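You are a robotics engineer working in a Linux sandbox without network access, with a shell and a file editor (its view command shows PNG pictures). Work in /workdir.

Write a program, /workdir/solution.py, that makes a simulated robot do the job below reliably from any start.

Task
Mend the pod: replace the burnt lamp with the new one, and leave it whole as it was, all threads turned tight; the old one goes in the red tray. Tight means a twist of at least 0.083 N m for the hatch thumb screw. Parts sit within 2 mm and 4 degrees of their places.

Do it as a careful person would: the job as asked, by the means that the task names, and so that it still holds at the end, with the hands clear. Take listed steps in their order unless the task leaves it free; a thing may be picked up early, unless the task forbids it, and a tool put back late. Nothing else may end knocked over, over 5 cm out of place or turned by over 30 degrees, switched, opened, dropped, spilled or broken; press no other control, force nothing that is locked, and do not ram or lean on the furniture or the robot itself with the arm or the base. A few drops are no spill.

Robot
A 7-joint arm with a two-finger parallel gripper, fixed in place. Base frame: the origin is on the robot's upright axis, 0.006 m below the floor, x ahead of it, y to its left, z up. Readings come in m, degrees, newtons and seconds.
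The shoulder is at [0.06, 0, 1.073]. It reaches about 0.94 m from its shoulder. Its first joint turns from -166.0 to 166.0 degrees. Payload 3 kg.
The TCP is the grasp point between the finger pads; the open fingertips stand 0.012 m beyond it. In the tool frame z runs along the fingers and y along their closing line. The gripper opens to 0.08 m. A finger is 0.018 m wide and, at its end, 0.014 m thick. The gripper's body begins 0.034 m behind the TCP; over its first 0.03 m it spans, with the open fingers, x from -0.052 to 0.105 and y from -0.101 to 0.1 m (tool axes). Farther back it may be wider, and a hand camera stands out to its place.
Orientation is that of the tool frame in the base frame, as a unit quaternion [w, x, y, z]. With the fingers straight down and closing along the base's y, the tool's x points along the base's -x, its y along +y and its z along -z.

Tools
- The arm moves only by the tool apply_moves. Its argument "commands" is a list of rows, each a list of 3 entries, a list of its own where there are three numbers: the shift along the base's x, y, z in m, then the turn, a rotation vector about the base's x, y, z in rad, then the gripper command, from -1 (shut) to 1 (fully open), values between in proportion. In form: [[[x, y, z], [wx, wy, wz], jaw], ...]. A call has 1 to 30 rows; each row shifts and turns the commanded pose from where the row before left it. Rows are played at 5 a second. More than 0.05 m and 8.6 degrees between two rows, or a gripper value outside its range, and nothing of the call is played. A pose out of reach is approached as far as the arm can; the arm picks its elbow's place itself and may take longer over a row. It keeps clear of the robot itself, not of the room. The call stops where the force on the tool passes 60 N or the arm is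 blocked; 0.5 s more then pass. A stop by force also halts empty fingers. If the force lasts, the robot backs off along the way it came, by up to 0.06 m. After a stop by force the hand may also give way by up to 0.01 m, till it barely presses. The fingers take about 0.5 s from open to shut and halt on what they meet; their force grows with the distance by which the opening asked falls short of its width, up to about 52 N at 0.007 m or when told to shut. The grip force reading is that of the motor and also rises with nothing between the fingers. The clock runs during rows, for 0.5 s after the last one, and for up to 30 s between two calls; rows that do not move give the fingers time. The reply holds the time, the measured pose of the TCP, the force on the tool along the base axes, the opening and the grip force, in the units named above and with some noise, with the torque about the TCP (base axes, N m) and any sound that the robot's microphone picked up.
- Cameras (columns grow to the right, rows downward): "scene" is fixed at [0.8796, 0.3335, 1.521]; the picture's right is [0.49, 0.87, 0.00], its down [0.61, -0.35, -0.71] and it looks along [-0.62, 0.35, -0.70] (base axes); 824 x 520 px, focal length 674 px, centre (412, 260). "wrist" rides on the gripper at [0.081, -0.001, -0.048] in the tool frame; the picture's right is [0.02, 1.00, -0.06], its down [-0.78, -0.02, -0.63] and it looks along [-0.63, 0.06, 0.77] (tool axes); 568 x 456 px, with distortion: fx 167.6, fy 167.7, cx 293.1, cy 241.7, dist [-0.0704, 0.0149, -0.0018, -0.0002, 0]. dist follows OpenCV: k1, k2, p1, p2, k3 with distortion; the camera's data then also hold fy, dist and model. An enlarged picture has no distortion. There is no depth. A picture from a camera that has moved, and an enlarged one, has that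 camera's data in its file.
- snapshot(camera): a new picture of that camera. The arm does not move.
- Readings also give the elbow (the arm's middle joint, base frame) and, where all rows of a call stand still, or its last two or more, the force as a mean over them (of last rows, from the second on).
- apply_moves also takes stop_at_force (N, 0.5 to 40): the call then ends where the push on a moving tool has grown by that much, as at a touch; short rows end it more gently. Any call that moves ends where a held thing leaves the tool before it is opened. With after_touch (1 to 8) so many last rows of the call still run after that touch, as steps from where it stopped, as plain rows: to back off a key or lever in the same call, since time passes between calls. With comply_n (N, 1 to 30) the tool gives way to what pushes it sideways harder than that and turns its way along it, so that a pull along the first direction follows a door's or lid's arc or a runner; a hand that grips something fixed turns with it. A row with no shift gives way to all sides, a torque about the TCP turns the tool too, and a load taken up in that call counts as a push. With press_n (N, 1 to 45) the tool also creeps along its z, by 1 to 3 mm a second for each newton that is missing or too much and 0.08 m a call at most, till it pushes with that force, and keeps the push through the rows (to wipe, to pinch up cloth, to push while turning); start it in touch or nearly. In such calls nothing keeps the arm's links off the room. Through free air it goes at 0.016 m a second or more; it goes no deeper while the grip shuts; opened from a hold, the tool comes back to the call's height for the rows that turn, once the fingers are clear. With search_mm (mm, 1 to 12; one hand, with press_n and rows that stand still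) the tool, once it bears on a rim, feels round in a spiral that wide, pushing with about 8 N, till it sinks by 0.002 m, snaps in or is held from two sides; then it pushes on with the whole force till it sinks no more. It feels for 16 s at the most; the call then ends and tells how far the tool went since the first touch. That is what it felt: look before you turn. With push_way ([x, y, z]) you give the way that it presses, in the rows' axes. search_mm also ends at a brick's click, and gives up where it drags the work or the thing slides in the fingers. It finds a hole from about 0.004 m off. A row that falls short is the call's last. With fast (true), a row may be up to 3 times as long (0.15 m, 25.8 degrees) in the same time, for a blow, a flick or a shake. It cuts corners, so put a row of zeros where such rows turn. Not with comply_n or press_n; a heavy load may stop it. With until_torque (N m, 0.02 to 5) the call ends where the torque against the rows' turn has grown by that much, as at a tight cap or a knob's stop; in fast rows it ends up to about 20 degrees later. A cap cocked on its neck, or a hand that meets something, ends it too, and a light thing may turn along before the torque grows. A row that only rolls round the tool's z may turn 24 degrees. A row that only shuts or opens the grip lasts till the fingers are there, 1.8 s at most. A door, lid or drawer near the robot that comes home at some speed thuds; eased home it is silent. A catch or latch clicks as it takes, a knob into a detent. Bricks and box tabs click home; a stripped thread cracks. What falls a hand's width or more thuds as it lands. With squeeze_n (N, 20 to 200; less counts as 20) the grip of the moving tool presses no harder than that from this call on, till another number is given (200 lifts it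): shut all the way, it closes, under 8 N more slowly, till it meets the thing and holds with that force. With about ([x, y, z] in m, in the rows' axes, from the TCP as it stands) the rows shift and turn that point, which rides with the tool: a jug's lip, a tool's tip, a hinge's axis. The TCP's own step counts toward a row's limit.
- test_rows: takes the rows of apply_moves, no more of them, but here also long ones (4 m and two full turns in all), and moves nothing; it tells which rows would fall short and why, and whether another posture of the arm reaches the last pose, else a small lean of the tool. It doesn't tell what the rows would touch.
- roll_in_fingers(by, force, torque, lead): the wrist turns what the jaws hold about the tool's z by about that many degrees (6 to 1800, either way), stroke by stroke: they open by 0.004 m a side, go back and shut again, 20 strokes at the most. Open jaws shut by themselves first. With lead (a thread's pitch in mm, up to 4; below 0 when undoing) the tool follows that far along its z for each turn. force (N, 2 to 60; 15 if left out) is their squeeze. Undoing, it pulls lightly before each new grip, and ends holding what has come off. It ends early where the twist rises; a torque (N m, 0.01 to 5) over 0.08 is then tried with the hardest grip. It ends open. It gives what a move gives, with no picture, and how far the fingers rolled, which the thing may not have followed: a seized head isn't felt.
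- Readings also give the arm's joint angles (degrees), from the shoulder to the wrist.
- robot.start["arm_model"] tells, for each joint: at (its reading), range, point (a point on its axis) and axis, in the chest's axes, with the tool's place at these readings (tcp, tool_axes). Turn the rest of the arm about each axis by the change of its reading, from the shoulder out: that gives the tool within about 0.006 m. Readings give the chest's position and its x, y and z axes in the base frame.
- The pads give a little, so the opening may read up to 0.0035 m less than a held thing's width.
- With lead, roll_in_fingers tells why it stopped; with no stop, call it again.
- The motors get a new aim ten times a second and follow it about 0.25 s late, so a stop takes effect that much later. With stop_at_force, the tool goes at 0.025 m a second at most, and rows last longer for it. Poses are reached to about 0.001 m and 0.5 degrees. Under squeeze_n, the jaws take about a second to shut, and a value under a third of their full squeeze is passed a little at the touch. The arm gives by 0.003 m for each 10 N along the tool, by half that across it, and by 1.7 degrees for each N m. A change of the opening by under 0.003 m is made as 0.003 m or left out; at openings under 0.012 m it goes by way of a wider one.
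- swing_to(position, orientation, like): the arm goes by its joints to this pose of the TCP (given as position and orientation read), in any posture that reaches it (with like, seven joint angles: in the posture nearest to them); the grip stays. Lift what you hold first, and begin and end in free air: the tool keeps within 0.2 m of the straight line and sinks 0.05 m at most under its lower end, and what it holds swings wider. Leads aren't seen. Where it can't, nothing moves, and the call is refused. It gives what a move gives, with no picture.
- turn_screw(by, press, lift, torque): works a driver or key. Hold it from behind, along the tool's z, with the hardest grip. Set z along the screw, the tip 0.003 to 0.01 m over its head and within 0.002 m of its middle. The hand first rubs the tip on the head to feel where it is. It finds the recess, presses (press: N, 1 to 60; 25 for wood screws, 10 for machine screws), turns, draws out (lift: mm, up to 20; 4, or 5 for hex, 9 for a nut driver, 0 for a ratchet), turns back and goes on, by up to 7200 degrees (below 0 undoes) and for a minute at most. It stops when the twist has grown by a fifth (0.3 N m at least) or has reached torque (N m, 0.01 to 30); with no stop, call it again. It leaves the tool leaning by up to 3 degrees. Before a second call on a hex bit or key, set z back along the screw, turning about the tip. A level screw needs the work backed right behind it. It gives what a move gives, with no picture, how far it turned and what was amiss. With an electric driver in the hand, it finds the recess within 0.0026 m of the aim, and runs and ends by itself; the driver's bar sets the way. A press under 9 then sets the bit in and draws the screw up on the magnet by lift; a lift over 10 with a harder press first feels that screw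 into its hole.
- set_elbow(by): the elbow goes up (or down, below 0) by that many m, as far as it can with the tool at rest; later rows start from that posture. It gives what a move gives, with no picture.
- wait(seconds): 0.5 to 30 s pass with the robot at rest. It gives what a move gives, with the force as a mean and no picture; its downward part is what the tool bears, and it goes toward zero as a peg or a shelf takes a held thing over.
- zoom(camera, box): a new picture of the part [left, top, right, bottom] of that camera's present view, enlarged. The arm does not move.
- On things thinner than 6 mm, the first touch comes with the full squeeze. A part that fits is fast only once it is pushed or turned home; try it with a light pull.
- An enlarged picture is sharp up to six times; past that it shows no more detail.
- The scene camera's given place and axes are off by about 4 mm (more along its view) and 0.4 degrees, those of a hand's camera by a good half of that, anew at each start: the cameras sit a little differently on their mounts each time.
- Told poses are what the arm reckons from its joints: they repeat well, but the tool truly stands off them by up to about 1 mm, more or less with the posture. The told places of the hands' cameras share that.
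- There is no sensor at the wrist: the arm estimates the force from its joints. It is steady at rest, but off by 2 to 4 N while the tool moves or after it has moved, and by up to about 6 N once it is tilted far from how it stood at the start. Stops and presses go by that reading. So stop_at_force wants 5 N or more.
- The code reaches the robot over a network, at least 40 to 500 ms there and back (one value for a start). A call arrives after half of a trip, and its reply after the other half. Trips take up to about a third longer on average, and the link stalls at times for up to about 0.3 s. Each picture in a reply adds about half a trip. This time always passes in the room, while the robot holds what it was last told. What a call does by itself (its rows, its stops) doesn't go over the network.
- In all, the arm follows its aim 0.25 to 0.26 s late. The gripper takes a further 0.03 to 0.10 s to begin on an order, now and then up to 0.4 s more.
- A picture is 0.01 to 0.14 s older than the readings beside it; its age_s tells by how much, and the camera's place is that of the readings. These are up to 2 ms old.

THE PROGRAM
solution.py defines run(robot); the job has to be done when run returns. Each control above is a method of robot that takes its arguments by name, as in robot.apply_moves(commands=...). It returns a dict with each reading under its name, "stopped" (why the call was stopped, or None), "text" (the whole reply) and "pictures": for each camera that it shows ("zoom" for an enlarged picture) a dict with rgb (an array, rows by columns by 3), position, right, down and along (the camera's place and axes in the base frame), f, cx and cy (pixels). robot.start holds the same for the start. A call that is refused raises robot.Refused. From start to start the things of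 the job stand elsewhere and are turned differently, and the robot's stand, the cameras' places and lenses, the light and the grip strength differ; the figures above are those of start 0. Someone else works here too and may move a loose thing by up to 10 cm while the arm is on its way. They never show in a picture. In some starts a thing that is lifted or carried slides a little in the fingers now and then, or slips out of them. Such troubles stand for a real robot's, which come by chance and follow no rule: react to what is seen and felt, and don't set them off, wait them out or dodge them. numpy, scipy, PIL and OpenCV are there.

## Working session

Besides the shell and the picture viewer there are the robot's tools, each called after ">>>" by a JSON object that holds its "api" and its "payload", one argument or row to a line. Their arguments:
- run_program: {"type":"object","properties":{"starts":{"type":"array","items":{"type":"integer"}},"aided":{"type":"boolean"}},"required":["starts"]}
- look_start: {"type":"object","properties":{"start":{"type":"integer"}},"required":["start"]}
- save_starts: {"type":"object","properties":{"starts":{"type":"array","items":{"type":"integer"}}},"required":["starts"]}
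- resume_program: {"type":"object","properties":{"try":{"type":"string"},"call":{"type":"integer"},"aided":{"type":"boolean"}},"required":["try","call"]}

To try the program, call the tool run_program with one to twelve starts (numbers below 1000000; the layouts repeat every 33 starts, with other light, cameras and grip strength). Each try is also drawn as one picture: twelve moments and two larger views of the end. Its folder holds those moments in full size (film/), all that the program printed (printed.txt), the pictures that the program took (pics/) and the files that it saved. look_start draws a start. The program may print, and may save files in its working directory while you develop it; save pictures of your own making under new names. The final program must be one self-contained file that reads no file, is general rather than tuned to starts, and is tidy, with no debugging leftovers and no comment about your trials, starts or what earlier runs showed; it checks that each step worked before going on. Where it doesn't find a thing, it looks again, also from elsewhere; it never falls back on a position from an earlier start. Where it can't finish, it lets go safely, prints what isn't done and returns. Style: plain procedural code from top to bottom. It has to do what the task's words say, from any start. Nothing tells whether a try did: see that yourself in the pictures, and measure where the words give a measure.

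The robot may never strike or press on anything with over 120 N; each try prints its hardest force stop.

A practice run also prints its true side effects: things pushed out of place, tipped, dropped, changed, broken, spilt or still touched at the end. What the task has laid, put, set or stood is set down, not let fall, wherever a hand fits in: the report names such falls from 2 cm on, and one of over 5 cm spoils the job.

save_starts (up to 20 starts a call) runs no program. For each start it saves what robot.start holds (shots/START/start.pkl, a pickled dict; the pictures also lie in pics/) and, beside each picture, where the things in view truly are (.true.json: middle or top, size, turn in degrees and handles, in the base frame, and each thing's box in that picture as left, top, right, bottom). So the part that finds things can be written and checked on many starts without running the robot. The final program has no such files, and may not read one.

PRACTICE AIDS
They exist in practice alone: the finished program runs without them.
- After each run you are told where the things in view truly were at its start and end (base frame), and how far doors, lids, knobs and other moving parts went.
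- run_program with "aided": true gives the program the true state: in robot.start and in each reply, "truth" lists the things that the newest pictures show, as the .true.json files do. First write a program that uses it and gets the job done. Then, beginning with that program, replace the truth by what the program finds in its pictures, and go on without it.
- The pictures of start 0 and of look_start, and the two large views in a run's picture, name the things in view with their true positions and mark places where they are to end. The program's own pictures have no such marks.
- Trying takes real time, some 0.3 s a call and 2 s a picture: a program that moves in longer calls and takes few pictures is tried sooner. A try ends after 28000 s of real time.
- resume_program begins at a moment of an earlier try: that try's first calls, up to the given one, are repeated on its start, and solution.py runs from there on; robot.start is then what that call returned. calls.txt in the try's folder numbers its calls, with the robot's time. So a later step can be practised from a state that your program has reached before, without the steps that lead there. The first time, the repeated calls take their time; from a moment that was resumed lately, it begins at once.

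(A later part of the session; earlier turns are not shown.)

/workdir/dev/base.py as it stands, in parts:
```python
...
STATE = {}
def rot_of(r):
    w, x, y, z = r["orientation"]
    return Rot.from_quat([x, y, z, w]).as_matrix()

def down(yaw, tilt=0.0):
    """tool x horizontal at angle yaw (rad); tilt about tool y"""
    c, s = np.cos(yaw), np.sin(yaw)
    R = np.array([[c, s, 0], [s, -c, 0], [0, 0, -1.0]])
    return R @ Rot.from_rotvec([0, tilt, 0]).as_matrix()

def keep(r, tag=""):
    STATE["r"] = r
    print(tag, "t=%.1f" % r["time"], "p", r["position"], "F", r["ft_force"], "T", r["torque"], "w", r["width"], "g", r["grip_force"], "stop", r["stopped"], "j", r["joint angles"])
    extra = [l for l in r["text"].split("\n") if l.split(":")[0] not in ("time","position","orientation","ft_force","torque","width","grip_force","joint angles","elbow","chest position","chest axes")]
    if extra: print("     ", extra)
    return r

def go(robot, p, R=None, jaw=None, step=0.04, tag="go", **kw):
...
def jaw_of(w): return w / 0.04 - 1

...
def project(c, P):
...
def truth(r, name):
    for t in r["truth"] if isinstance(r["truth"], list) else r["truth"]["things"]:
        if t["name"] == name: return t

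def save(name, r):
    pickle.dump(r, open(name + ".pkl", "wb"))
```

>>> {"api": "run_program", "payload": {
  "starts": [0],
  "aided": true
}}

```text
start 0: the program ran to its end; ended at 5 s after 10 calls; force stops 0; side effects: none; picture: runs/004_start0/film.png
truly, at the start (base frame, m): pod hatch middle [0.322, 0.677, 0.82], turned -4.0 degrees; new lamp middle [0.517, 0.602, 0.76], turned 35.0 degrees; hatch thumb screw middle [0.359, 0.674, 0.827], turned 3.0 degrees; red tray top [0.088, 0.696, 0.758], turned -167.0 degrees
truly, at the end (base frame, m): pod hatch middle [0.322, 0.677, 0.82], turned -4.0 degrees; new lamp middle [0.517, 0.602, 0.76], turned 35.0 degrees; hatch thumb screw middle [0.359, 0.674, 0.827], turned 3.0 degrees; red tray top [0.088, 0.696, 0.758], turned -167.0 degrees; engine pod middle [0.318, 0.677, 0.79], turned -4.0 degrees; engine pod board middle [0.308, 0.663, 0.757], turned -3.0 degrees; engine pod leaflet middle [0.415, 0.958, 0.878], turned 13.0 degrees; red tray middle [0.088, 0.696, 0.762], turned -167.0 degrees
6134, -0.3466, -0.7097]), 'along': array([-0.6178,  0.3492, -0.7045]), 'f': 3894.7, 'cx': 19.1, 'cy': -635.6, 'age_s': 0.11, 'rgb': (520, 824, 3)} ['stopped', 'text', '5.78 times; it has an f, cx and cy of its own', 'truth', 'pictures'] ['zoom']
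go t=3.7 p [0.3592, 0.6743, 0.927] F [-0.4, -0.9, 0.4] T [0.06, 0.04, -0.09] w 0.08 g 0.0 stop None j [65.9, 42.5, 0.2, 76.7, -0.3, 60.8, 70.3]
      ["joints allow a turn about the tool's z of: [60.0, -300.0]"]
['stopped', 'text', 'time', 'position', 'orientation', 'ft_force', 'torque', 'width', 'grip_force', 'joint angles', 'elbow', "joints allow a turn about the tool's z of", 'chest position', 'chest axes', 'truth', 'pictures'] [] [{'name': 'pod hatch', 'centre': [0.322, 0.677, 0.82], 'size': [0.113, 0.048, 0.037], 'yaw': -4.0, 'tilt': 0, 'foot_top_z': [0.802, 0.839]}, {'name': 'new lamp', 'centre': [0.517, 0.602, 0.76], 'size': [0.034, 0.015, 0.012], 'yaw': 35.0, 'tilt': 0, 'foot_top_z': [0.754, 0.767]}, {'name': 'hatch thumb screw', 'centre': [0.359, 0.674, 0.827], 'size': [0.015, 0.015, 0.023], 'yaw': 3.0, 'tilt': 0, 'foot_top_z': [0.816, 0.839]}, {'name': 'red tray', 'top': [0.088, 0.696, 0.758], 'size': [0.086, 0.069], 'yaw': -167.0}, {'name': 'engine pod', 'centre': [0.318, 0.677, 0.79], 'size': [0.254, 0.08, 0.072], 'yaw': -4.0, 'tilt': 0, 'foot_top_z': [0.754, 0.827]}, {'name': 'engine pod board', 'centre': [0.308, 0.663, 0.757], 'size': [0.586, 0.221, 0.022], 'yaw': -3.0, 'tilt': 0, 'foot_top_z': [0.745, 0.768]}, {'name': 'engine pod leaflet', 'centre': [0.415, 0.958, 0.878], 'size': [0.42, 0.193, 0.265], 'yaw': 13.0, 'tilt': 0, 'foot_top_z': [0.745, 1.011]}, {'name': 'red tray', 'centre': [0.088, 0.696, 0.762], 'size': [0.093, 0.075, 0.015], 'yaw': -167.0, 'tilt': 0, 'foot_top_z': [0.754, 0.769]}]
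go t=4.7 p [0.3589, 0.674, 0.8681] F [0.3, -0.3, 0.1] T [-0.05, 0.26, -0.09] w 0.08 g 0.0 stop None j [65.9, 47.1, 0.3, 77.9, -0.4, 55.0, 70.4]
      ["joints allow a turn about the tool's z of: [60.0, -300.0]"]
{'position': array([0.2779, 0.678 , 0.9159]), 'right': array([0.0484, 0.9969, 0.0621]), 'down': array([ 0.7722, -0.0768,  0.6307]), 'along': array([ 0.6335,  0.0173, -0.7735]), 'f': 360.8, 'cx': 302.9, 'cy': 203.4, 'age_s': 0.086, 'rgb': (453, 568, 3)}
{'position': array([0.2778, 0.678 , 0.9158]), 'right': array([0.0484, 0.9969, 0.0621]), 'down': array([ 0.7722, -0.0767,  0.6307]), 'along': array([ 0.6335,  0.0174, -0.7735]), 'f': 939.8, 'cx': 330.2, 'cy': 173.2, 'age_s': 0.102, 'rgb': (453, 568, 3)}
```

```bash
cd /workdir/runs/004_start0; ls . pics film; cat calls.txt; cut -c1-400 printed.txt | head -12; python3 -c "
from PIL import Image
import glob
fs=sorted(glob.glob('pics/*zoom*.png'))
print([(f,Image.open(f).size) for f in fs])
W=Image.new('RGB',(1648,1040))
for i,f in enumerate(fs[:4]): W.paste(Image.open(f),((i%2)*824,(i//2)*520))
W.save('/workdir/pics/a.png')
W=Image.new('RGB',(1400,980))
fs=fs[4:]+sorted(glob.glob('pics/*wrist*.png'))[-1:]
for i,f in enumerate(fs[:4]): W.paste(Image.open(f),((i%2)*824,(i//2)*520))
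W.save('/workdir/pics/b.png')
"
```

```text
.:
calls.txt
film
film.png
pics
printed.txt
solution.py

film:
00_0s.png
01_0s.png
02_0s.png
03_5s.png
04_5s.png
05_5s.png
06_5s.png
07_5s.png
08_5s.png
09_5s.png
10_5s.png
11_5s.png

pics:
000_scene.json
000_scene.png
000_wrist.json
000_wrist.png
001_zoom.json
001_zoom.png
002_zoom.json
002_zoom.png
003_zoom.json
003_zoom.png
004_zoom.json
004_zoom.png
005_zoom.json
005_zoom.png
008_wrist.json
008_wrist.png
009_zoom.json
009_zoom.png
010_zoom.json
010_zoom.png
1 0.1 s zoom
2 0.2 s zoom
3 0.4 s zoom
4 0.5 s zoom
5 0.7 s zoom
6 3.7 s apply_moves
7 4.7 s apply_moves
8 4.8 s snapshot
9 5.0 s zoom
10 5.1 s zoom
 t=0.0 p [0.0979, 0.3618, 1.0713] F [0.0, 0.0, 0.1] T [0.0, 0.0, 0.0] w 0.08 g 0.1 stop None j [76.1, -33.3, 7.3, 150.6, 4.6, 62.5, 80.2]
[{'name': 'pod hatch', 'centre': [0.322, 0.677, 0.82], 'size': [0.113, 0.048, 0.037], 'yaw': -4.0, 'tilt': 0, 'foot_top_z': [0.802, 0.839]}, {'name': 'new lamp', 'centre': [0.517, 0.602, 0.76], 'size': [0.034, 0.015, 0.012], 'yaw': 35.0, 'tilt': 0, 'foot_top_z': [0.754, 0.767]}, {'name': 'hatch thumb screw', 'centre': [0.359, 0.674, 0.827], 'size': [0.015, 0.015, 0.023], 'yaw': 3.0, 'tilt': 0, 'fo
2.48 times; it has an f, cx and cy of its own
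{'position': array([0.8796, 0.3335, 1.521 ]), 'right': array([0.492 , 0.8706, 0.    ]), 'down': array([ 0.6134, -0.3466, -0.7097]), 'along': array([-0.6178,  0.3492, -0.7045]), 'f': 1669.2, 'cx': 8.4, 'cy': 470.5, 'age_s': 0.078, 'rgb': (520, 824, 3)} ['stopped', 'text', '2.48 times; it has an f, cx and cy of its own', 'truth', 'pictures'] ['zoom']
2.89 times; it has an f, cx and cy of its own
{'position': array([0.8796, 0.3335, 1.521 ]), 'right': array([0.492 , 0.8706, 0.    ]), 'down': array([ 0.6134, -0.3466, -0.7097]), 'along': array([-0.6178,  0.3492, -0.7045]), 'f': 1947.4, 'cx': -366.2, 'cy': 346.7, 'age_s': 0.104, 'rgb': (520, 824, 3)} ['stopped', 'text', '2.89 times; it has an f, cx and cy of its own', 'truth', 'pictures'] ['zoom']
2.26 times; it has an f, cx and cy of its own
{'position': array([0.8796, 0.3335, 1.521 ]), 'right': array([0.492 , 0.8706, 0.    ]), 'down': array([ 0.6134, -0.3466, -0.7097]), 'along': array([-0.6178,  0.3492, -0.7045]), 'f': 1524.0, 'cx': -13.0, 'cy': 203.5, 'age_s': 0.077, 'rgb': (520, 824, 3)} ['stopped', 'text', '2.26 times; it has an f, cx and cy of its own', 'truth', 'pictures'] ['zoom']
3.47 times; it has an f, cx and cy of its own
{'position': array([0.8796, 0.3335, 1.521 ]), 'right': array([0.492 , 0.8706, 0.    ]), 'down': array([ 0.6134, -0.3466, -0.7097]), 'along': array([-0.6178,  0.3492, -0.7045]), 'f': 2336.8, 'cx': 332.3, 'cy': 138.7, 'age_s': 0.093, 'rgb': (520, 824, 3)} ['stopped', 'text', '3.47 times; it has an f, cx and cy of its own', 'truth', 'pictures'] ['zoom']
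5.78 times; it has an f, cx and cy of its own
{'position': array([0.8796, 0.3335, 1.521 ]), 'right': array([0.492 , 0.8706, 0.    ]), 'down': array([ 0.6134, -0.3466, -0.7097]), 'along': array([-0.6178,  0.3492, -0.7045]), 'f': 3894.7, 'cx': 19.1, 'cy': -635.6, 'age_s': 0.11, 'rgb': (520, 824, 3)} ['stopped', 'text', '5.78 times; it has an f, cx and cy of its own', 'truth', 'pictures'] ['zoom']
[('pics/001_zoom.png', (824, 520)), ('pics/002_zoom.png', (824, 520)), ('pics/003_zoom.png', (824, 520)), ('pics/004_zoom.png', (824, 520)), ('pics/005_zoom.png', (824, 520)), ('pics/009_zoom.png', (568, 453)), ('pics/010_zoom.png', (568, 453))]
```

View /workdir/pics/a.png

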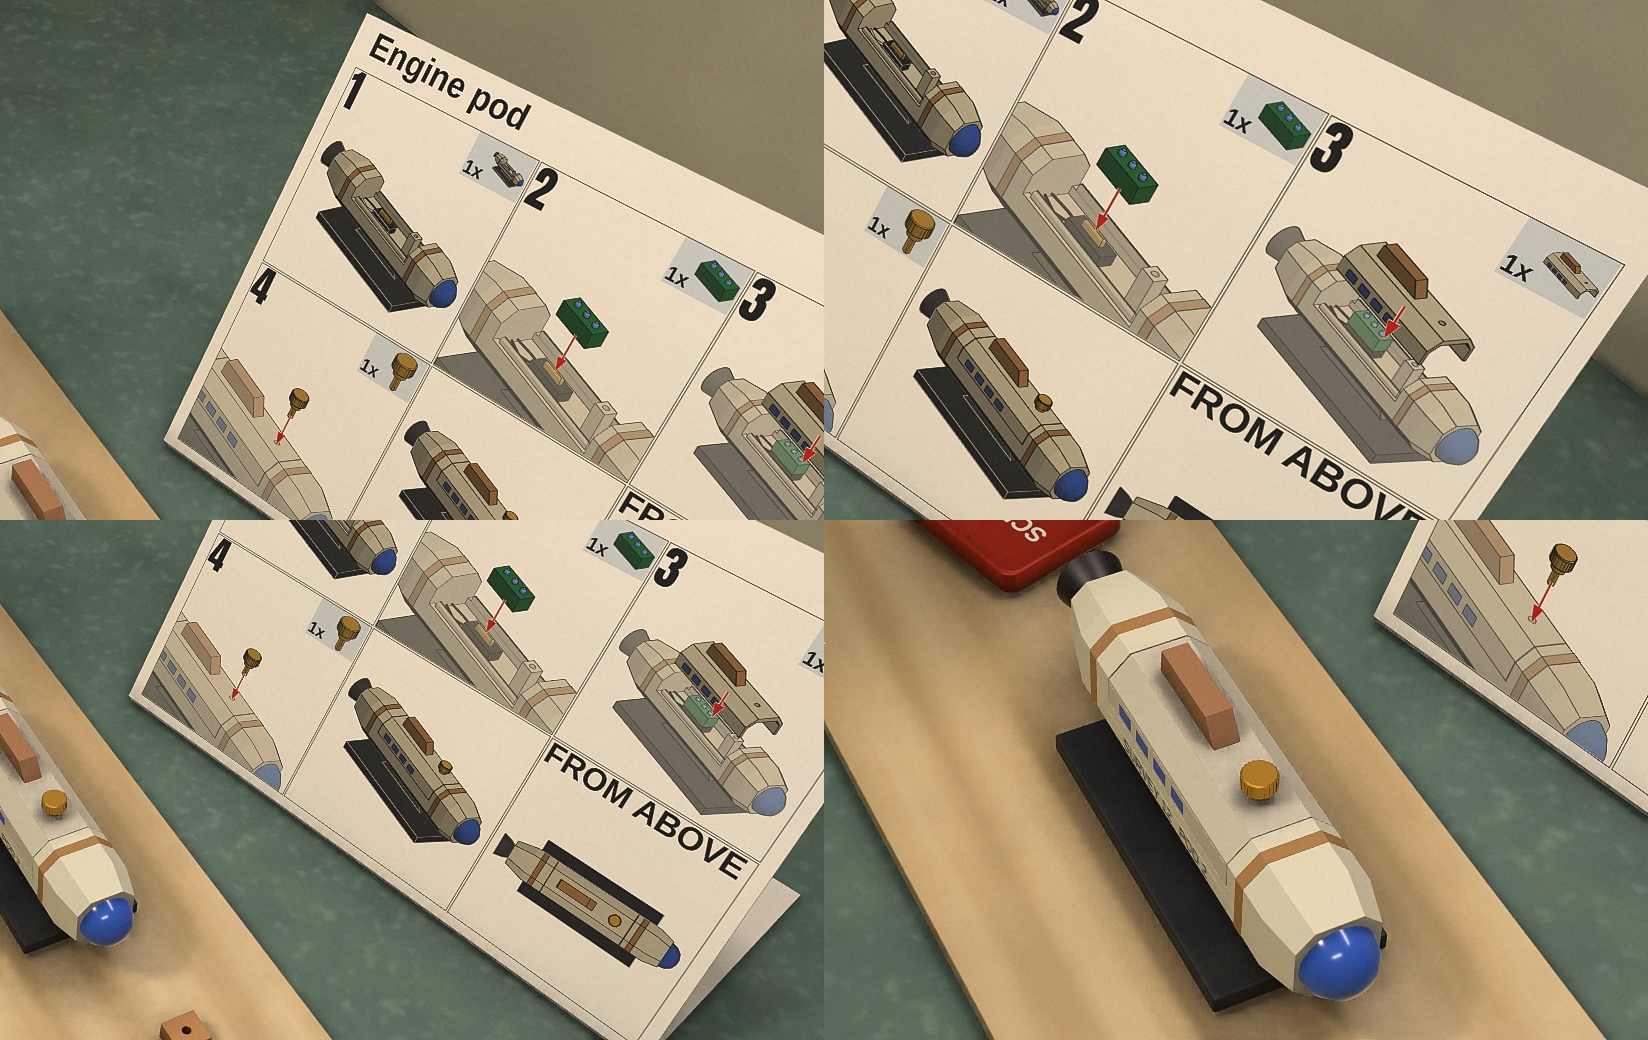

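View /workdir/pics/b.png

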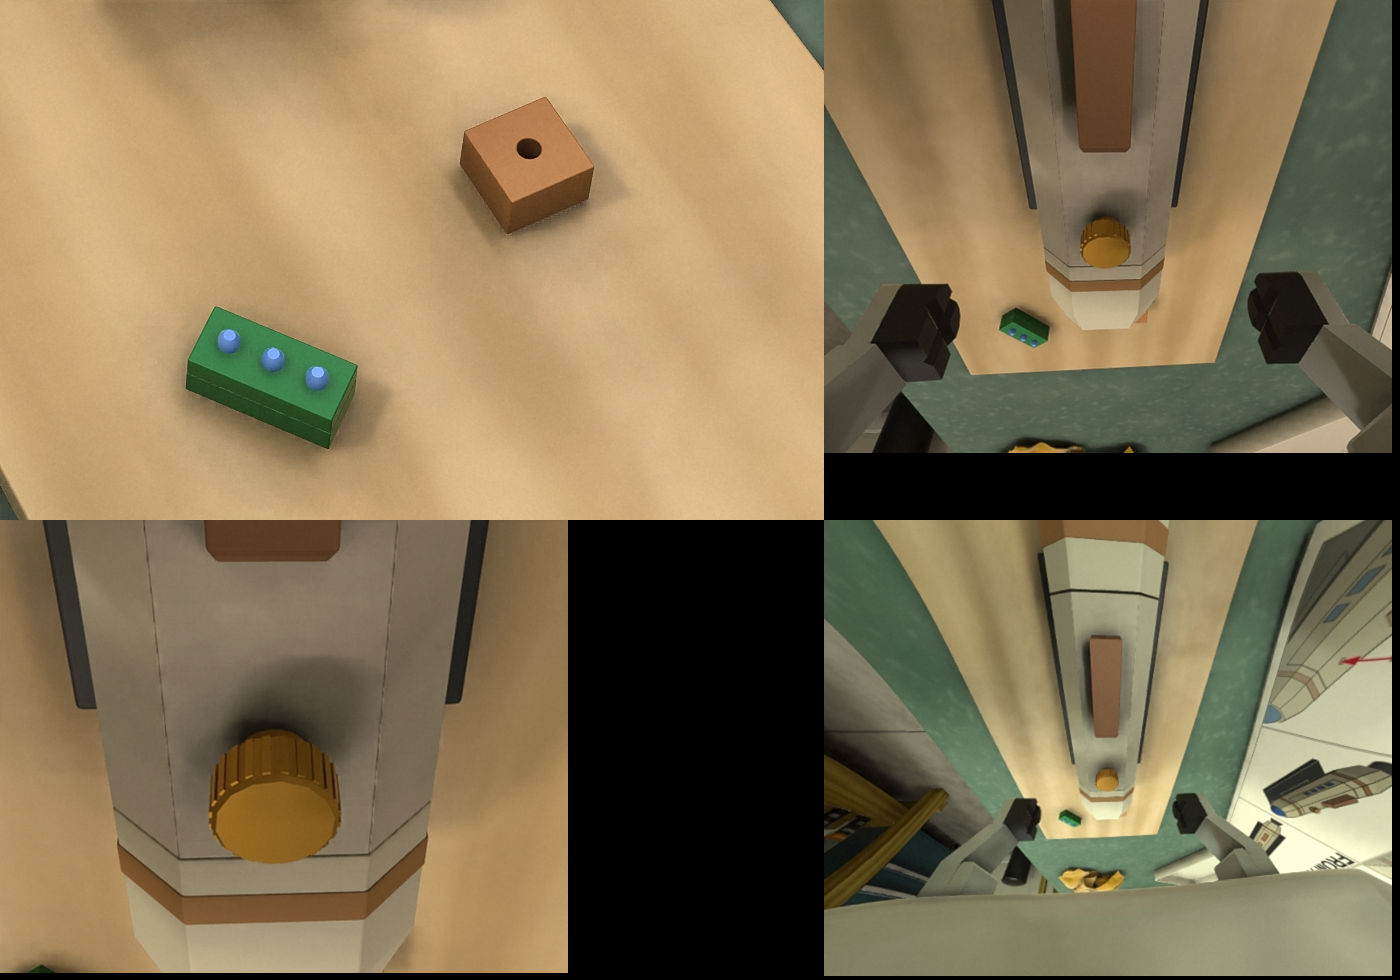

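```bash
cd /workdir; cat >> dev/base.py <<'EOF'

def cam_now():
    r = STATE["r"]; m = STATE["mount"]
    R = rot_of(r); c = dict(m)
    c["position"] = np.array(r["position"]) + R @ m["position"]
    for k in ("right", "down", "along"): c[k] = R @ m[k]
    return c

def init(robot):
    r = keep(robot.start if "position" in robot.start else robot.wait(seconds=0.5))
    z = robot.snapshot(camera="wrist")
    c = z["pictures"]["wrist"]; R = rot_of(r)
    m = {k: v for k, v in c.items() if k != "rgb"}
    m["position"] = R.T @ (c["position"] - r["position"])
    for k in ("right", "down", "along"): m[k] = R.T @ c[k]
    STATE["mount"] = m
    STATE["scene"] = robot.snapshot(camera="scene")["pictures"]["scene"]
    STATE["jaw"] = -1 if r["grip_force"] > 5 else min(1, jaw_of(r["width"]))
    return r

def wz(robot, P, b=40):
    u, v = project(cam_now(), P)[0]
    return robot.zoom(camera="wrist", box=[int(u-b),int(v-b),int(u+b),int(v+b)])

def sz(robot, P, b=44):
    u, v = project(STATE["scene"], P)[0]
    return robot.zoom(camera="scene", box=[int(u-b),int(v-b),int(u+b),int(v+b)])

def here(): return np.array(STATE["r"]["position"])

def ray(c, uv):
    uv = np.atleast_2d(uv).astype(float)
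    return ((uv[:, :1] - c["cx"]) / c["f"]) * c["right"] + ((uv[:, 1:] - c["cy"]) / c["f"]) * c["down"] + c["along"]

def on_level(c, uv, z):
    d = ray(c, uv)
    return c["position"] + d * ((z - c["position"][2]) / d[:, 2:])
EOF
sed -i 's/"elbow","chest position","chest axes")\]/"elbow","chest position","chest axes","joints allow a turn about the tool'"'"'s z of")]/' dev/base.py
cat > dev/e2.py <<'EOF'

def run(robot):
    r = init(robot)
    h = truth(r, "pod hatch"); s = truth(r, "hatch thumb screw")
    yaw = np.radians(h["yaw"]) + np.pi
    top = np.array(s["centre"]); top[2] = s["foot_top_z"][1]
    r = go(robot, top + [0,0,0.06], down(yaw), jaw=jaw_of(0.028))
    r = go(robot, top + [0,0,0.02], down(yaw))
    r = go(robot, top + [0,0,0.003], down(yaw), stop_at_force=6)
    sz(robot, top); wz(robot, top)
    r = keep(robot.roll_in_fingers(by=-360, force=40, lead=-1.0), "roll")
    print(r["text"], truth(r, "hatch thumb screw"))
    sz(robot, top); wz(robot, top)
    r = keep(robot.roll_in_fingers(by=-1800, force=20, lead=-1.0), "roll")
    print(truth(r, "hatch thumb screw"))
    sz(robot, top); wz(robot, top)
EOF
cat dev/base.py dev/e2.py > solution.py
cat > dev/mont.py <<'EOF'
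import sys,glob
from PIL import Image, ImageDraw
# usage: mont.py out cols cellw files...
out,cols,cw=sys.argv[1],int(sys.argv[2]),int(sys.argv[3]); fs=sys.argv[4:]
ims=[Image.open(f).convert('RGB') for f in fs]
ims=[im.resize((cw,int(im.size[1]*cw/im.size[0])),Image.LANCZOS) for im in ims]
ch=max(im.size[1] for im in ims)
W=Image.new('RGB',(cw*cols,ch*((len(ims)+cols-1)//cols)))
for i,(im,f) in enumerate(zip(ims,fs)):
    ImageDraw.Draw(im).text((3,3),'/'.join(f.replace('/pics','').split('/')[-2:]),fill=(255,255,0))
    W.paste(im,((i%cols)*cw,(i//cols)*ch))
W.save('/workdir/pics/'+out+'.png')
EOF
```

```text
(no output)
```

>>> {"api": "run_program", "payload": {
  "starts": [0],
  "aided": true
}}

```text
start 0: the program ran to its end; ended at 105 s after 13 calls; force stops 0; side effects: the hand isn't clear of ep hatch; ep screw was turned back after it was tightened; picture: runs/005_start0/film.png
truly, at the start (base frame, m): pod hatch middle [0.322, 0.677, 0.82], turned -4.0 degrees; new lamp middle [0.517, 0.602, 0.76], turned 35.0 degrees; hatch thumb screw middle [0.359, 0.674, 0.827], turned 3.0 degrees; red tray top [0.088, 0.696, 0.758], turned -167.0 degrees
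truly, at the end (base frame, m): pod hatch middle [0.321, 0.677, 0.82], turned -5.0 degrees; new lamp middle [0.517, 0.605, 0.76], turned 35.0 degrees; hatch thumb screw middle [0.358, 0.673, 0.83], turned -75.0 degrees; engine pod middle [0.317, 0.677, 0.79], turned -5.0 degrees; engine pod board middle [0.307, 0.665, 0.757], turned -3.0 degrees; engine pod leaflet middle [0.415, 0.958, 0.878], turned 13.0 degrees; red tray middle [0.087, 0.697, 0.762], turned -167.0 degrees
 t=0.0 p [0.0979, 0.3618, 1.0713] F [0.0, 0.0, 0.1] T [0.0, 0.0, 0.0] w 0.08 g 0.1 stop None j [76.1, -33.3, 7.3, 150.6, 4.6, 62.5, 80.2]
go t=3.3 p [0.3603, 0.6733, 0.8987] F [0.2, 0.3, -0.6] T [0.0, 0.11, 0.06] w 0.0277 g 0.0 stop None j [65.4, 44.5, 0.6, 77.6, -0.3, 57.9, 69.8]
go t=4.2 p [0.358, 0.6744, 0.8586] F [-0.1, -1.5, 0.3] T [0.05, 0.14, -0.06] w 0.0277 g 0.0 stop None j [65.9, 47.9, 0.4, 78.0, -0.7, 54.1, 70.9]
go t=5.5 p [0.359, 0.6737, 0.8424] F [-0.4, -0.9, -0.1] T [0.05, 0.07, 0.14] w 0.0277 g 0.1 stop None j [65.5, 49.4, 0.7, 77.9, -0.4, 52.6, 70.0]
roll t=31.3 p [0.3596, 0.6734, 0.8433] F [-0.3, -0.9, 0.4] T [0.07, 0.02, -0.12] w 0.023 g 0.2 stop None j [44.0, 54.7, 31.0, 76.0, -29.6, 57.8, -95.8]
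      ['mean force: [-0.29, -1.07, 0.44]', 'fingers rolled: -360.0', 'strokes: 3']
time: 31.3
position: [0.3596, 0.6734, 0.8433]
orientation: [0.004, 0.999, -0.034, -0.003]
ft_force: [-0.3, -0.9, 0.4]
mean force: [-0.29, -1.07, 0.44]
torque: [0.07, 0.02, -0.12]
width: 0.023
grip_force: 0.2
joint angles: [44.0, 54.7, 31.0, 76.0, -29.6, 57.8, -95.8]
elbow: [0.245, 0.238, 1.1978]
chest position: [0.0001, -0.0001, 1.0731]
chest axes: [[1.0, 0.0, 0.0], [0.0, 1.0, 0.0], [0.0, 0.0, 1.0]]
fingers rolled: -360.0
strokes: 3 {'name': 'hatch thumb screw', 'centre': [0.359, 0.674, 0.828], 'size': [0.015, 0.015, 0.023], 'yaw': 3.0, 'tilt': 0, 'foot_top_z': [0.817, 0.839]}
roll t=104.2 p [0.3593, 0.6733, 0.8451] F [-0.3, -0.7, 0.5] T [0.06, 0.16, -0.03] w 0.0242 g 0.1 stop None j [36.3, 59.5, 43.8, 75.4, -43.0, 62.1, -190.0]
      ['mean force: [-0.28, -0.67, 0.48]', 'fingers rolled: -1000.0', 'strokes: 7']
{'name': 'hatch thumb screw', 'centre': [0.358, 0.673, 0.83], 'size': [0.015, 0.015, 0.023], 'yaw': -75.0, 'tilt': 0, 'foot_top_z': [0.819, 0.842]}
```

```bash
cd /workdir; cat runs/005_start0/calls.txt; python3 dev/mont.py a 3 520 runs/005_start0/pics/00[69]_zoom.png runs/005_start0/pics/012_zoom.png runs/005_start0/pics/007_zoom.png runs/005_start0/pics/01[03]_zoom.png
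```

```text
1 0.1 s snapshot
2 0.2 s snapshot
3 3.3 s apply_moves
4 4.2 s apply_moves
5 5.5 s apply_moves
6 5.6 s zoom
7 5.8 s zoom
8 31.3 s roll_in_fingers
9 31.4 s zoom
10 31.5 s zoom
11 104.2 s roll_in_fingers
12 104.3 s zoom
13 104.4 s zoomTraceback (most recent call last):
  File "/workdir/dev/mont.py", line 5, in <module>
    ims=[Image.open(f).convert('RGB') for f in fs]
         ~~~~~~~~~~^^^
    fp = builtins.open(filename, "rb")
FileNotFoundError: [Errno 2] No such file or directory: 'runs/005_start0/pics/00[69]_zoom.png'
```

View /workdir/pics/a.png

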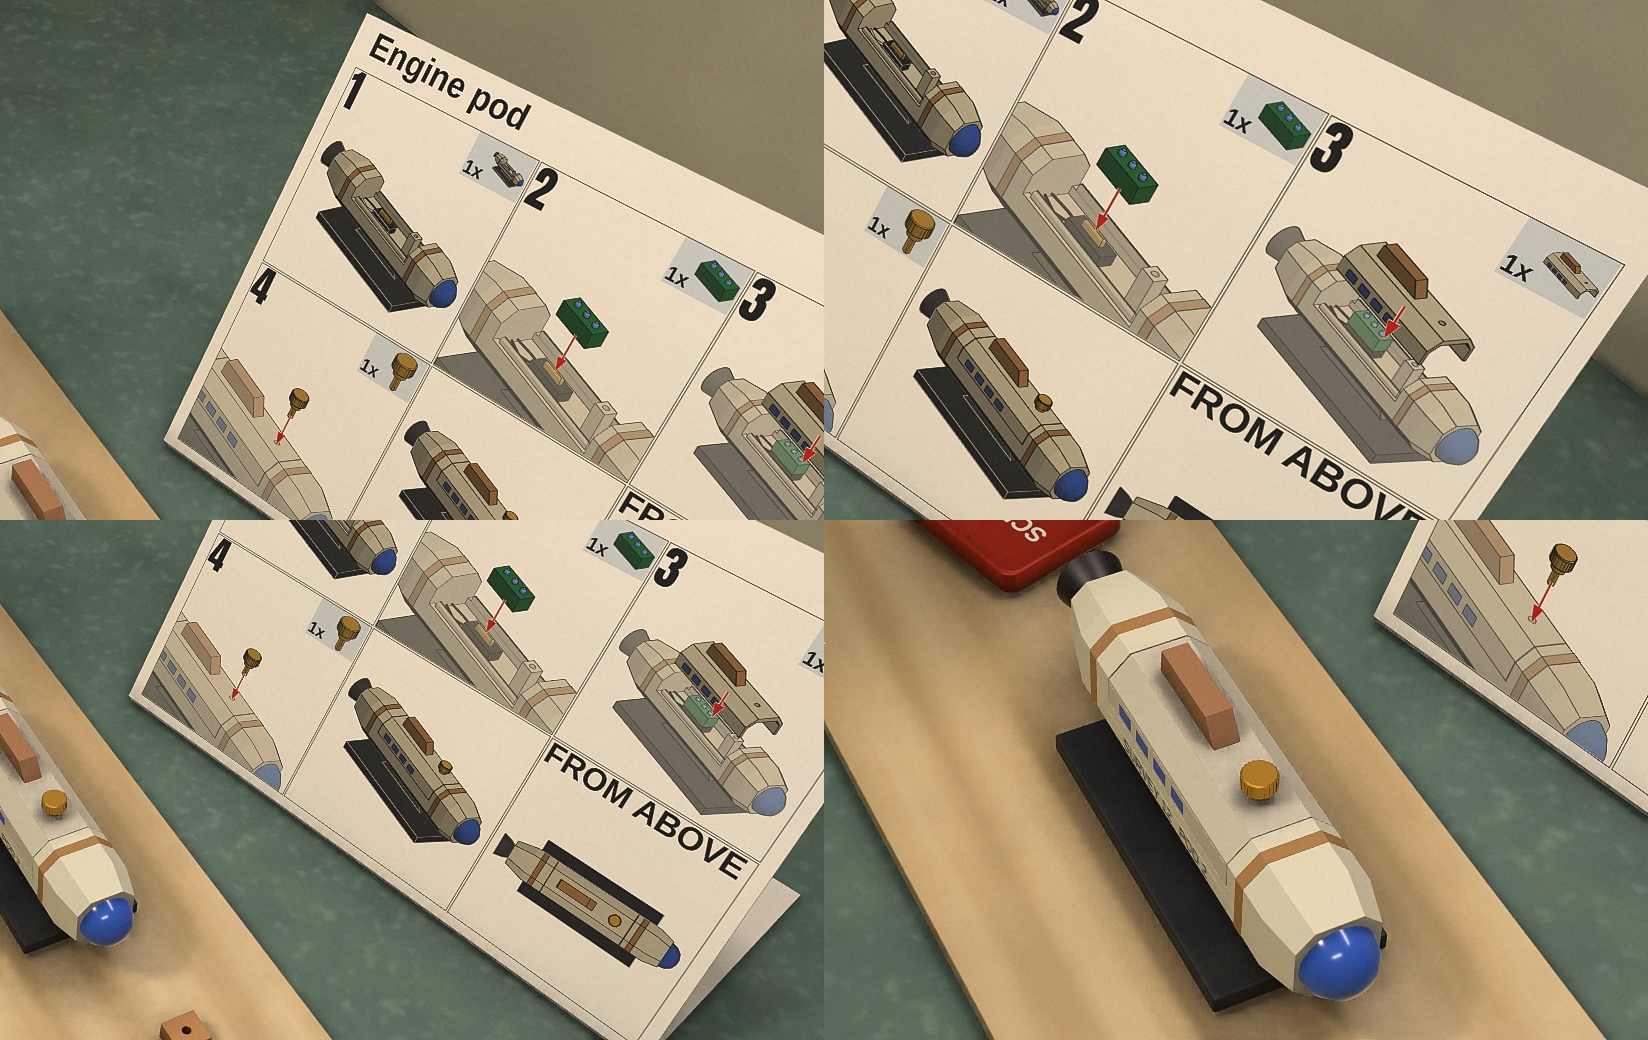

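```bash
cd /workdir; ls runs/005_start0/pics/*.png; python3 dev/mont.py c 2 560 runs/005_start0/pics/*zoom.png
```

```text
runs/005_start0/pics/000_scene.png
runs/005_start0/pics/000_wrist.png
runs/005_start0/pics/001_wrist.png
runs/005_start0/pics/002_scene.png
runs/005_start0/pics/007_zoom.png
runs/005_start0/pics/008_zoom.png
runs/005_start0/pics/011_zoom.png
runs/005_start0/pics/012_zoom.png
runs/005_start0/pics/015_zoom.png
runs/005_start0/pics/016_zoom.png
```

View /workdir/pics/c.png

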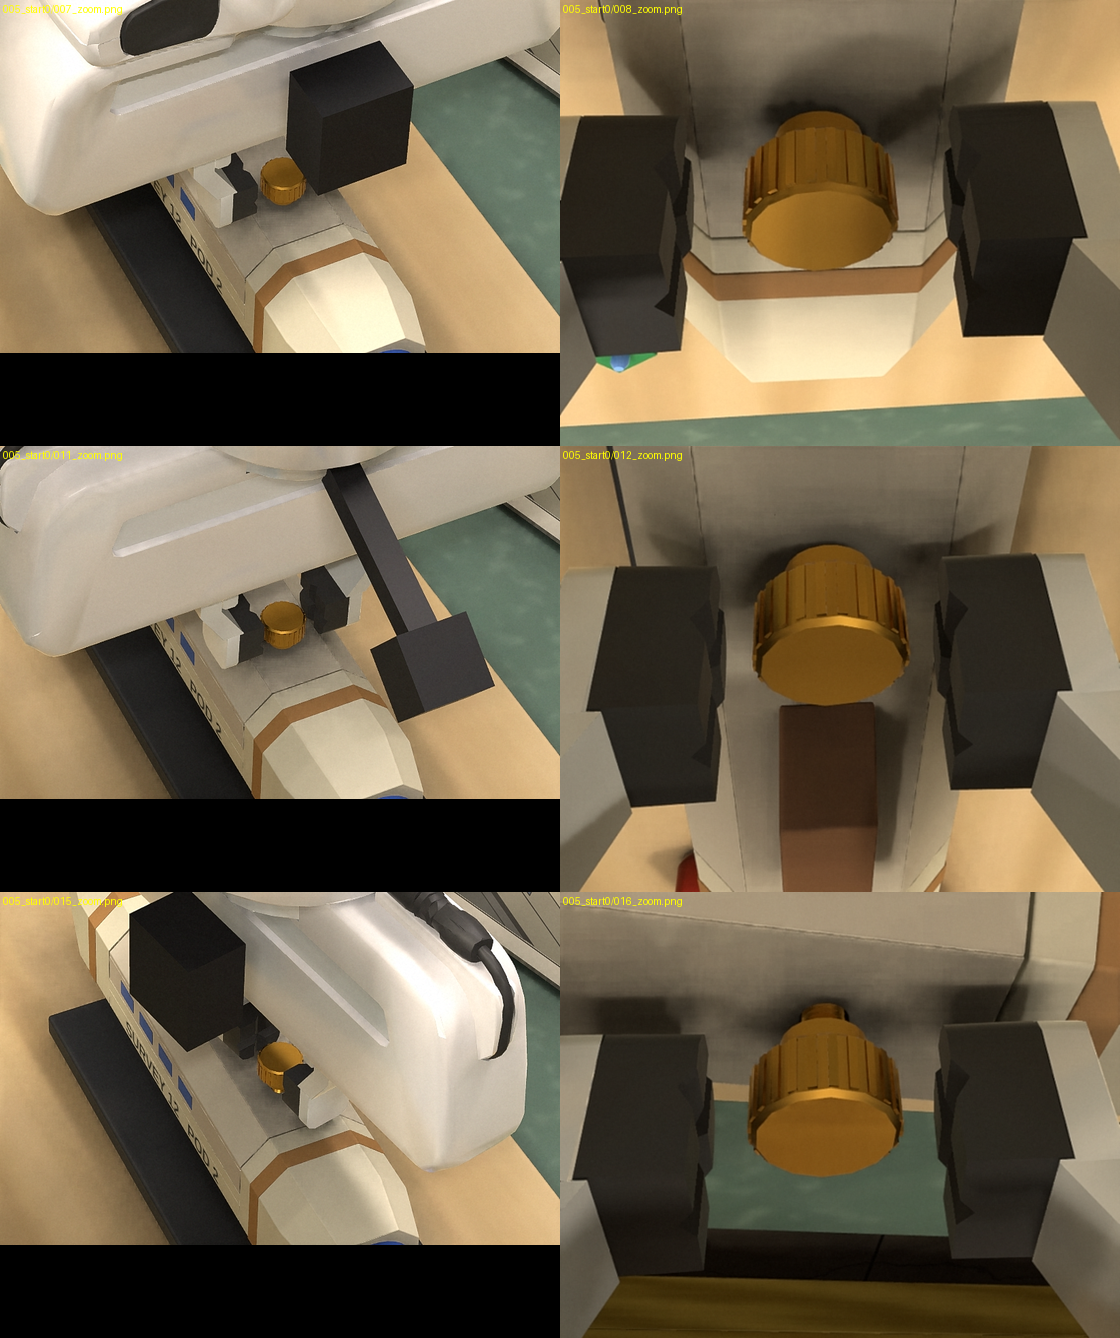

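```bash
cd /workdir; cat > dev/e3.py <<'EOF'

def run(robot):
    r = init(robot)
    for i in range(4):
        r = keep(robot.roll_in_fingers(by=-1800, force=20, lead=-0.8), "roll")
        print(truth(r, "hatch thumb screw"), truth(r, "pod hatch"))
        if r["width"] < 0.018: break
    STATE["jaw"] = -1
    wz(robot, here())
    r = go(robot, here() + [0,0,0.025], stop_at_force=8)
    print(truth(r, "hatch thumb screw"), truth(r, "pod hatch"))
    wz(robot, here()-[0,0,0.015]); sz(robot, here())
    h = truth(r, "pod hatch")
    r = go(robot, here(), down(np.radians(h["yaw"]) + np.pi*0.5))
    wz(robot, here()-[0,0,0.015]); sz(robot, here())
EOF
cat dev/base.py dev/e3.py > solution.py
```

```text
(no output)
```

>>> {"api": "resume_program", "payload": {
  "try": "005_start0",
  "call": 11,
  "aided": true
}}

```text
start 0: the program ran to its end; ended at 180 s after 10 calls; force stops 0; side effects: ep screw is still touched; picture: runs/006_start0/film.png
truly, at the start (base frame, m): pod hatch middle [0.322, 0.677, 0.82], turned -4.0 degrees; new lamp middle [0.517, 0.602, 0.76], turned 35.0 degrees; hatch thumb screw middle [0.359, 0.674, 0.827], turned 3.0 degrees; red tray top [0.088, 0.696, 0.758], turned -167.0 degrees
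truly, at the end (base frame, m): pod hatch middle [0.322, 0.677, 0.82], turned -5.0 degrees; new lamp middle [0.518, 0.605, 0.76], turned 35.0 degrees; hatch thumb screw middle [0.359, 0.673, 0.862], turned 95.0 degrees; red tray top [0.087, 0.696, 0.758], turned -167.0 degrees; engine pod middle [0.317, 0.677, 0.79], turned -5.0 degrees; engine pod board middle [0.308, 0.665, 0.757], turned -3.0 degrees; engine pod leaflet middle [0.415, 0.958, 0.878], turned 13.0 degrees; red tray middle [0.087, 0.696, 0.762], turned -167.0 degrees
 t=104.2 p [0.3592, 0.6732, 0.8452] F [-0.3, -0.7, 0.5] T [0.06, 0.16, -0.03] w 0.0242 g 0.0 stop None j [36.3, 59.5, 43.8, 75.4, -43.0, 62.1, -190.0]
      ['mean force: [-0.28, -0.67, 0.48]', 'fingers rolled: -1000.0', 'strokes: 7']
roll t=176.2 p [0.3605, 0.6723, 0.8526] F [0.1, -1.8, 1.0] T [0.08, -0.11, 0.05] w 0.0143 g 20.3 stop it has come off its thread and is still held j [36.6, 58.7, 43.6, 75.3, -42.9, 63.1, -190.1]
      ['fingers rolled: -900.0', 'strokes: 6', 'stopped: it has come off its thread and is still held']
{'name': 'hatch thumb screw', 'centre': [0.359, 0.673, 0.838], 'size': [0.015, 0.015, 0.023], 'yaw': 106.0, 'tilt': 1, 'foot_top_z': [0.827, 0.85]} {'name': 'pod hatch', 'centre': [0.322, 0.677, 0.82], 'size': [0.113, 0.048, 0.037], 'yaw': -5.0, 'tilt': 0, 'foot_top_z': [0.802, 0.839]}
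go t=178.0 p [0.3602, 0.6723, 0.8771] F [-0.2, -1.8, -0.6] T [0.13, 0.01, -0.14] w 0.0139 g 52.5 stop None j [36.1, 56.7, 44.6, 75.4, -41.9, 65.0, -190.5]
{'name': 'hatch thumb screw', 'centre': [0.359, 0.673, 0.863], 'size': [0.015, 0.015, 0.023], 'yaw': 106.0, 'tilt': 1, 'foot_top_z': [0.851, 0.874]} {'name': 'pod hatch', 'centre': [0.322, 0.677, 0.82], 'size': [0.113, 0.048, 0.037], 'yaw': -5.0, 'tilt': 0, 'foot_top_z': [0.802, 0.839]}
go t=179.2 p [0.3604, 0.672, 0.8768] F [-0.7, -0.6, -1.3] T [0.03, -0.06, 0.0] w 0.0139 g 52.1 stop None j [36.0, 56.0, 43.7, 76.3, -39.9, 63.3, -180.6]
```

```bash
cd /workdir; d=$(ls -d runs/* | tail -1); python3 dev/mont.py c 2 560 $d/pics/*zoom.png
```

```text
(no output)
```

View /workdir/pics/c.png

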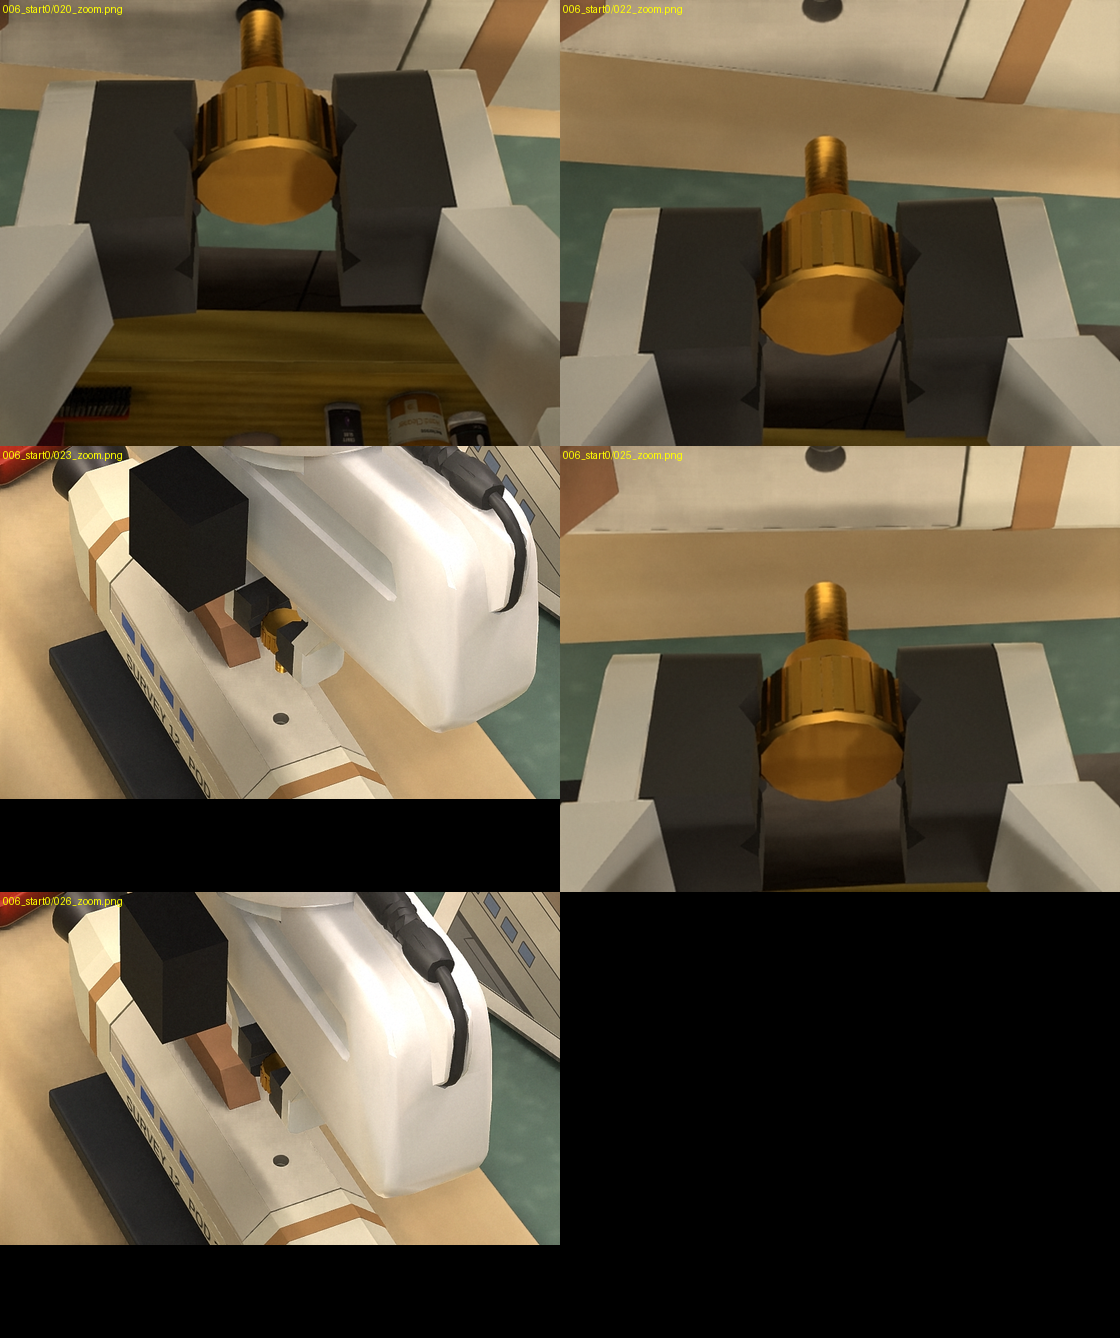

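```bash
cd /workdir; cat runs/006_start0/calls.txt; cat runs/004_start0/pics/005_zoom.json; python3 -c "
exec(open('dev/base.py').read())
import json
c={k:np.array(v) for k,v in json.load(open('runs/004_start0/pics/005_zoom.json')).items()}
print(on_level(c,[[529,148],[465,131],[546,97],[593,166],[511,202]],0.768)); print(on_level(c,[[273,353],[229,335],[318,372]],0.7665))
"
```

```text
1 0.1 s snapshot
2 0.2 s snapshot
3 3.3 s apply_moves
4 4.2 s apply_moves
5 5.5 s apply_moves
6 5.6 s zoom
7 5.8 s zoom
8 31.3 s roll_in_fingers
9 31.4 s zoom
10 31.5 s zoom
11 104.2 s roll_in_fingers
12 104.3 s snapshot
13 104.5 s snapshot
14 176.2 s roll_in_fingers
15 176.3 s zoom
16 178.0 s apply_moves
17 178.1 s zoom
18 178.2 s zoom
19 179.2 s apply_moves
20 179.3 s zoom
21 179.5 s zoom
{"position": [0.8796, 0.3335, 1.521], "right": [0.492, 0.8706, 0.0], "down": [0.6134, -0.3466, -0.7097], "along": [-0.6178, 0.3492, -0.7045], "f": 3894.7, "cx": 19.1, "cy": -635.6, "age_s": 0.11}[[0.4974761  0.68316163 0.768     ]
 [0.48647419 0.67303335 0.768     ]
 [0.48795048 0.6945323  0.768     ]
 [0.50861682 0.69306027 0.768     ]
 [0.50733691 0.67139085 0.768     ]]
[[0.51283793 0.60469793 0.7665    ]
 [0.50428791 0.5986587  0.7665    ]
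 [0.52163942 0.61074997 0.7665    ]]
```

```bash
cd /workdir; cat >> dev/base.py <<'EOF'

def dark_blob(c, P, rad=0.0026):
    g = cv2.GaussianBlur(c["rgb"].astype(np.float32).max(2), (0, 0), 1)
    uv = project(c, P)[0]; px = c["f"] / ((P - c["position"]) @ c["along"])
    k = int(rad * px * 3) | 1
    bg = cv2.morphologyEx(g, cv2.MORPH_CLOSE, cv2.getStructuringElement(cv2.MORPH_ELLIPSE, (k, k)))
    n, lab, st, cen = cv2.connectedComponentsWithStats((g < 0.7 * bg).astype(np.uint8))
    A = np.pi * (rad * px) ** 2
    ok = [i for i in range(1, n) if 0.3 * A < st[i, 4] < 2 * A and st[i,4] > 0.6*st[i,2]*st[i,3]]
    i = min(ok, key=lambda i: np.linalg.norm(cen[i] - uv))
    print("blob", cen[i], st[i, 2:4] / px)
    return cen[i]

def tri(obs):
    A = np.zeros((3, 3)); b = np.zeros(3)
    for c, uv in obs:
        d = ray(c, uv)[0]; d /= np.linalg.norm(d); M = np.eye(3) - np.outer(d, d)
        A += M; b += M @ c["position"]
    return np.linalg.solve(A, b)
EOF
cat > dev/e4.py <<'EOF'

def run(robot):
    r = init(robot)
    B = np.array([0.502, 0.683, 0.768])
    obs = []
    for yaw, dz in ((0, 0.05), (180, 0.05)):
        go(robot, B + [0,0,0.11], down(np.radians(90)))
        go(robot, B + [0,0,0.11], down(np.radians(yaw-5)))
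        go(robot, B + [0,0,dz], down(np.radians(yaw-5)))
        go(robot, B + [0,0,dz], down(np.radians(yaw-5)))
        c = wz(robot, B+[0,0,0.01])["pictures"]["zoom"]
        uv = dark_blob(c, B); print(on_level(c, uv, 0.768)); obs.append((c, uv))
    B = tri(obs); print(B)
    B[2] = 0.768
    R = down(np.radians(175))
    go(robot, B + [0,0,0.03], R)
    go(robot, B + [0,0,0.03], R)
    wz(robot, B+[0,0,0.01]); sz(robot, B)
    r = go(robot, B + [0,0,0.013], R, step=0.001, stop_at_force=5)
    print(truth(r, "hatch thumb screw"))
    wz(robot, B+[0,0,0.01]); sz(robot, B)
EOF
cat dev/base.py dev/e4.py > solution.py
```

```text
(no output)
```

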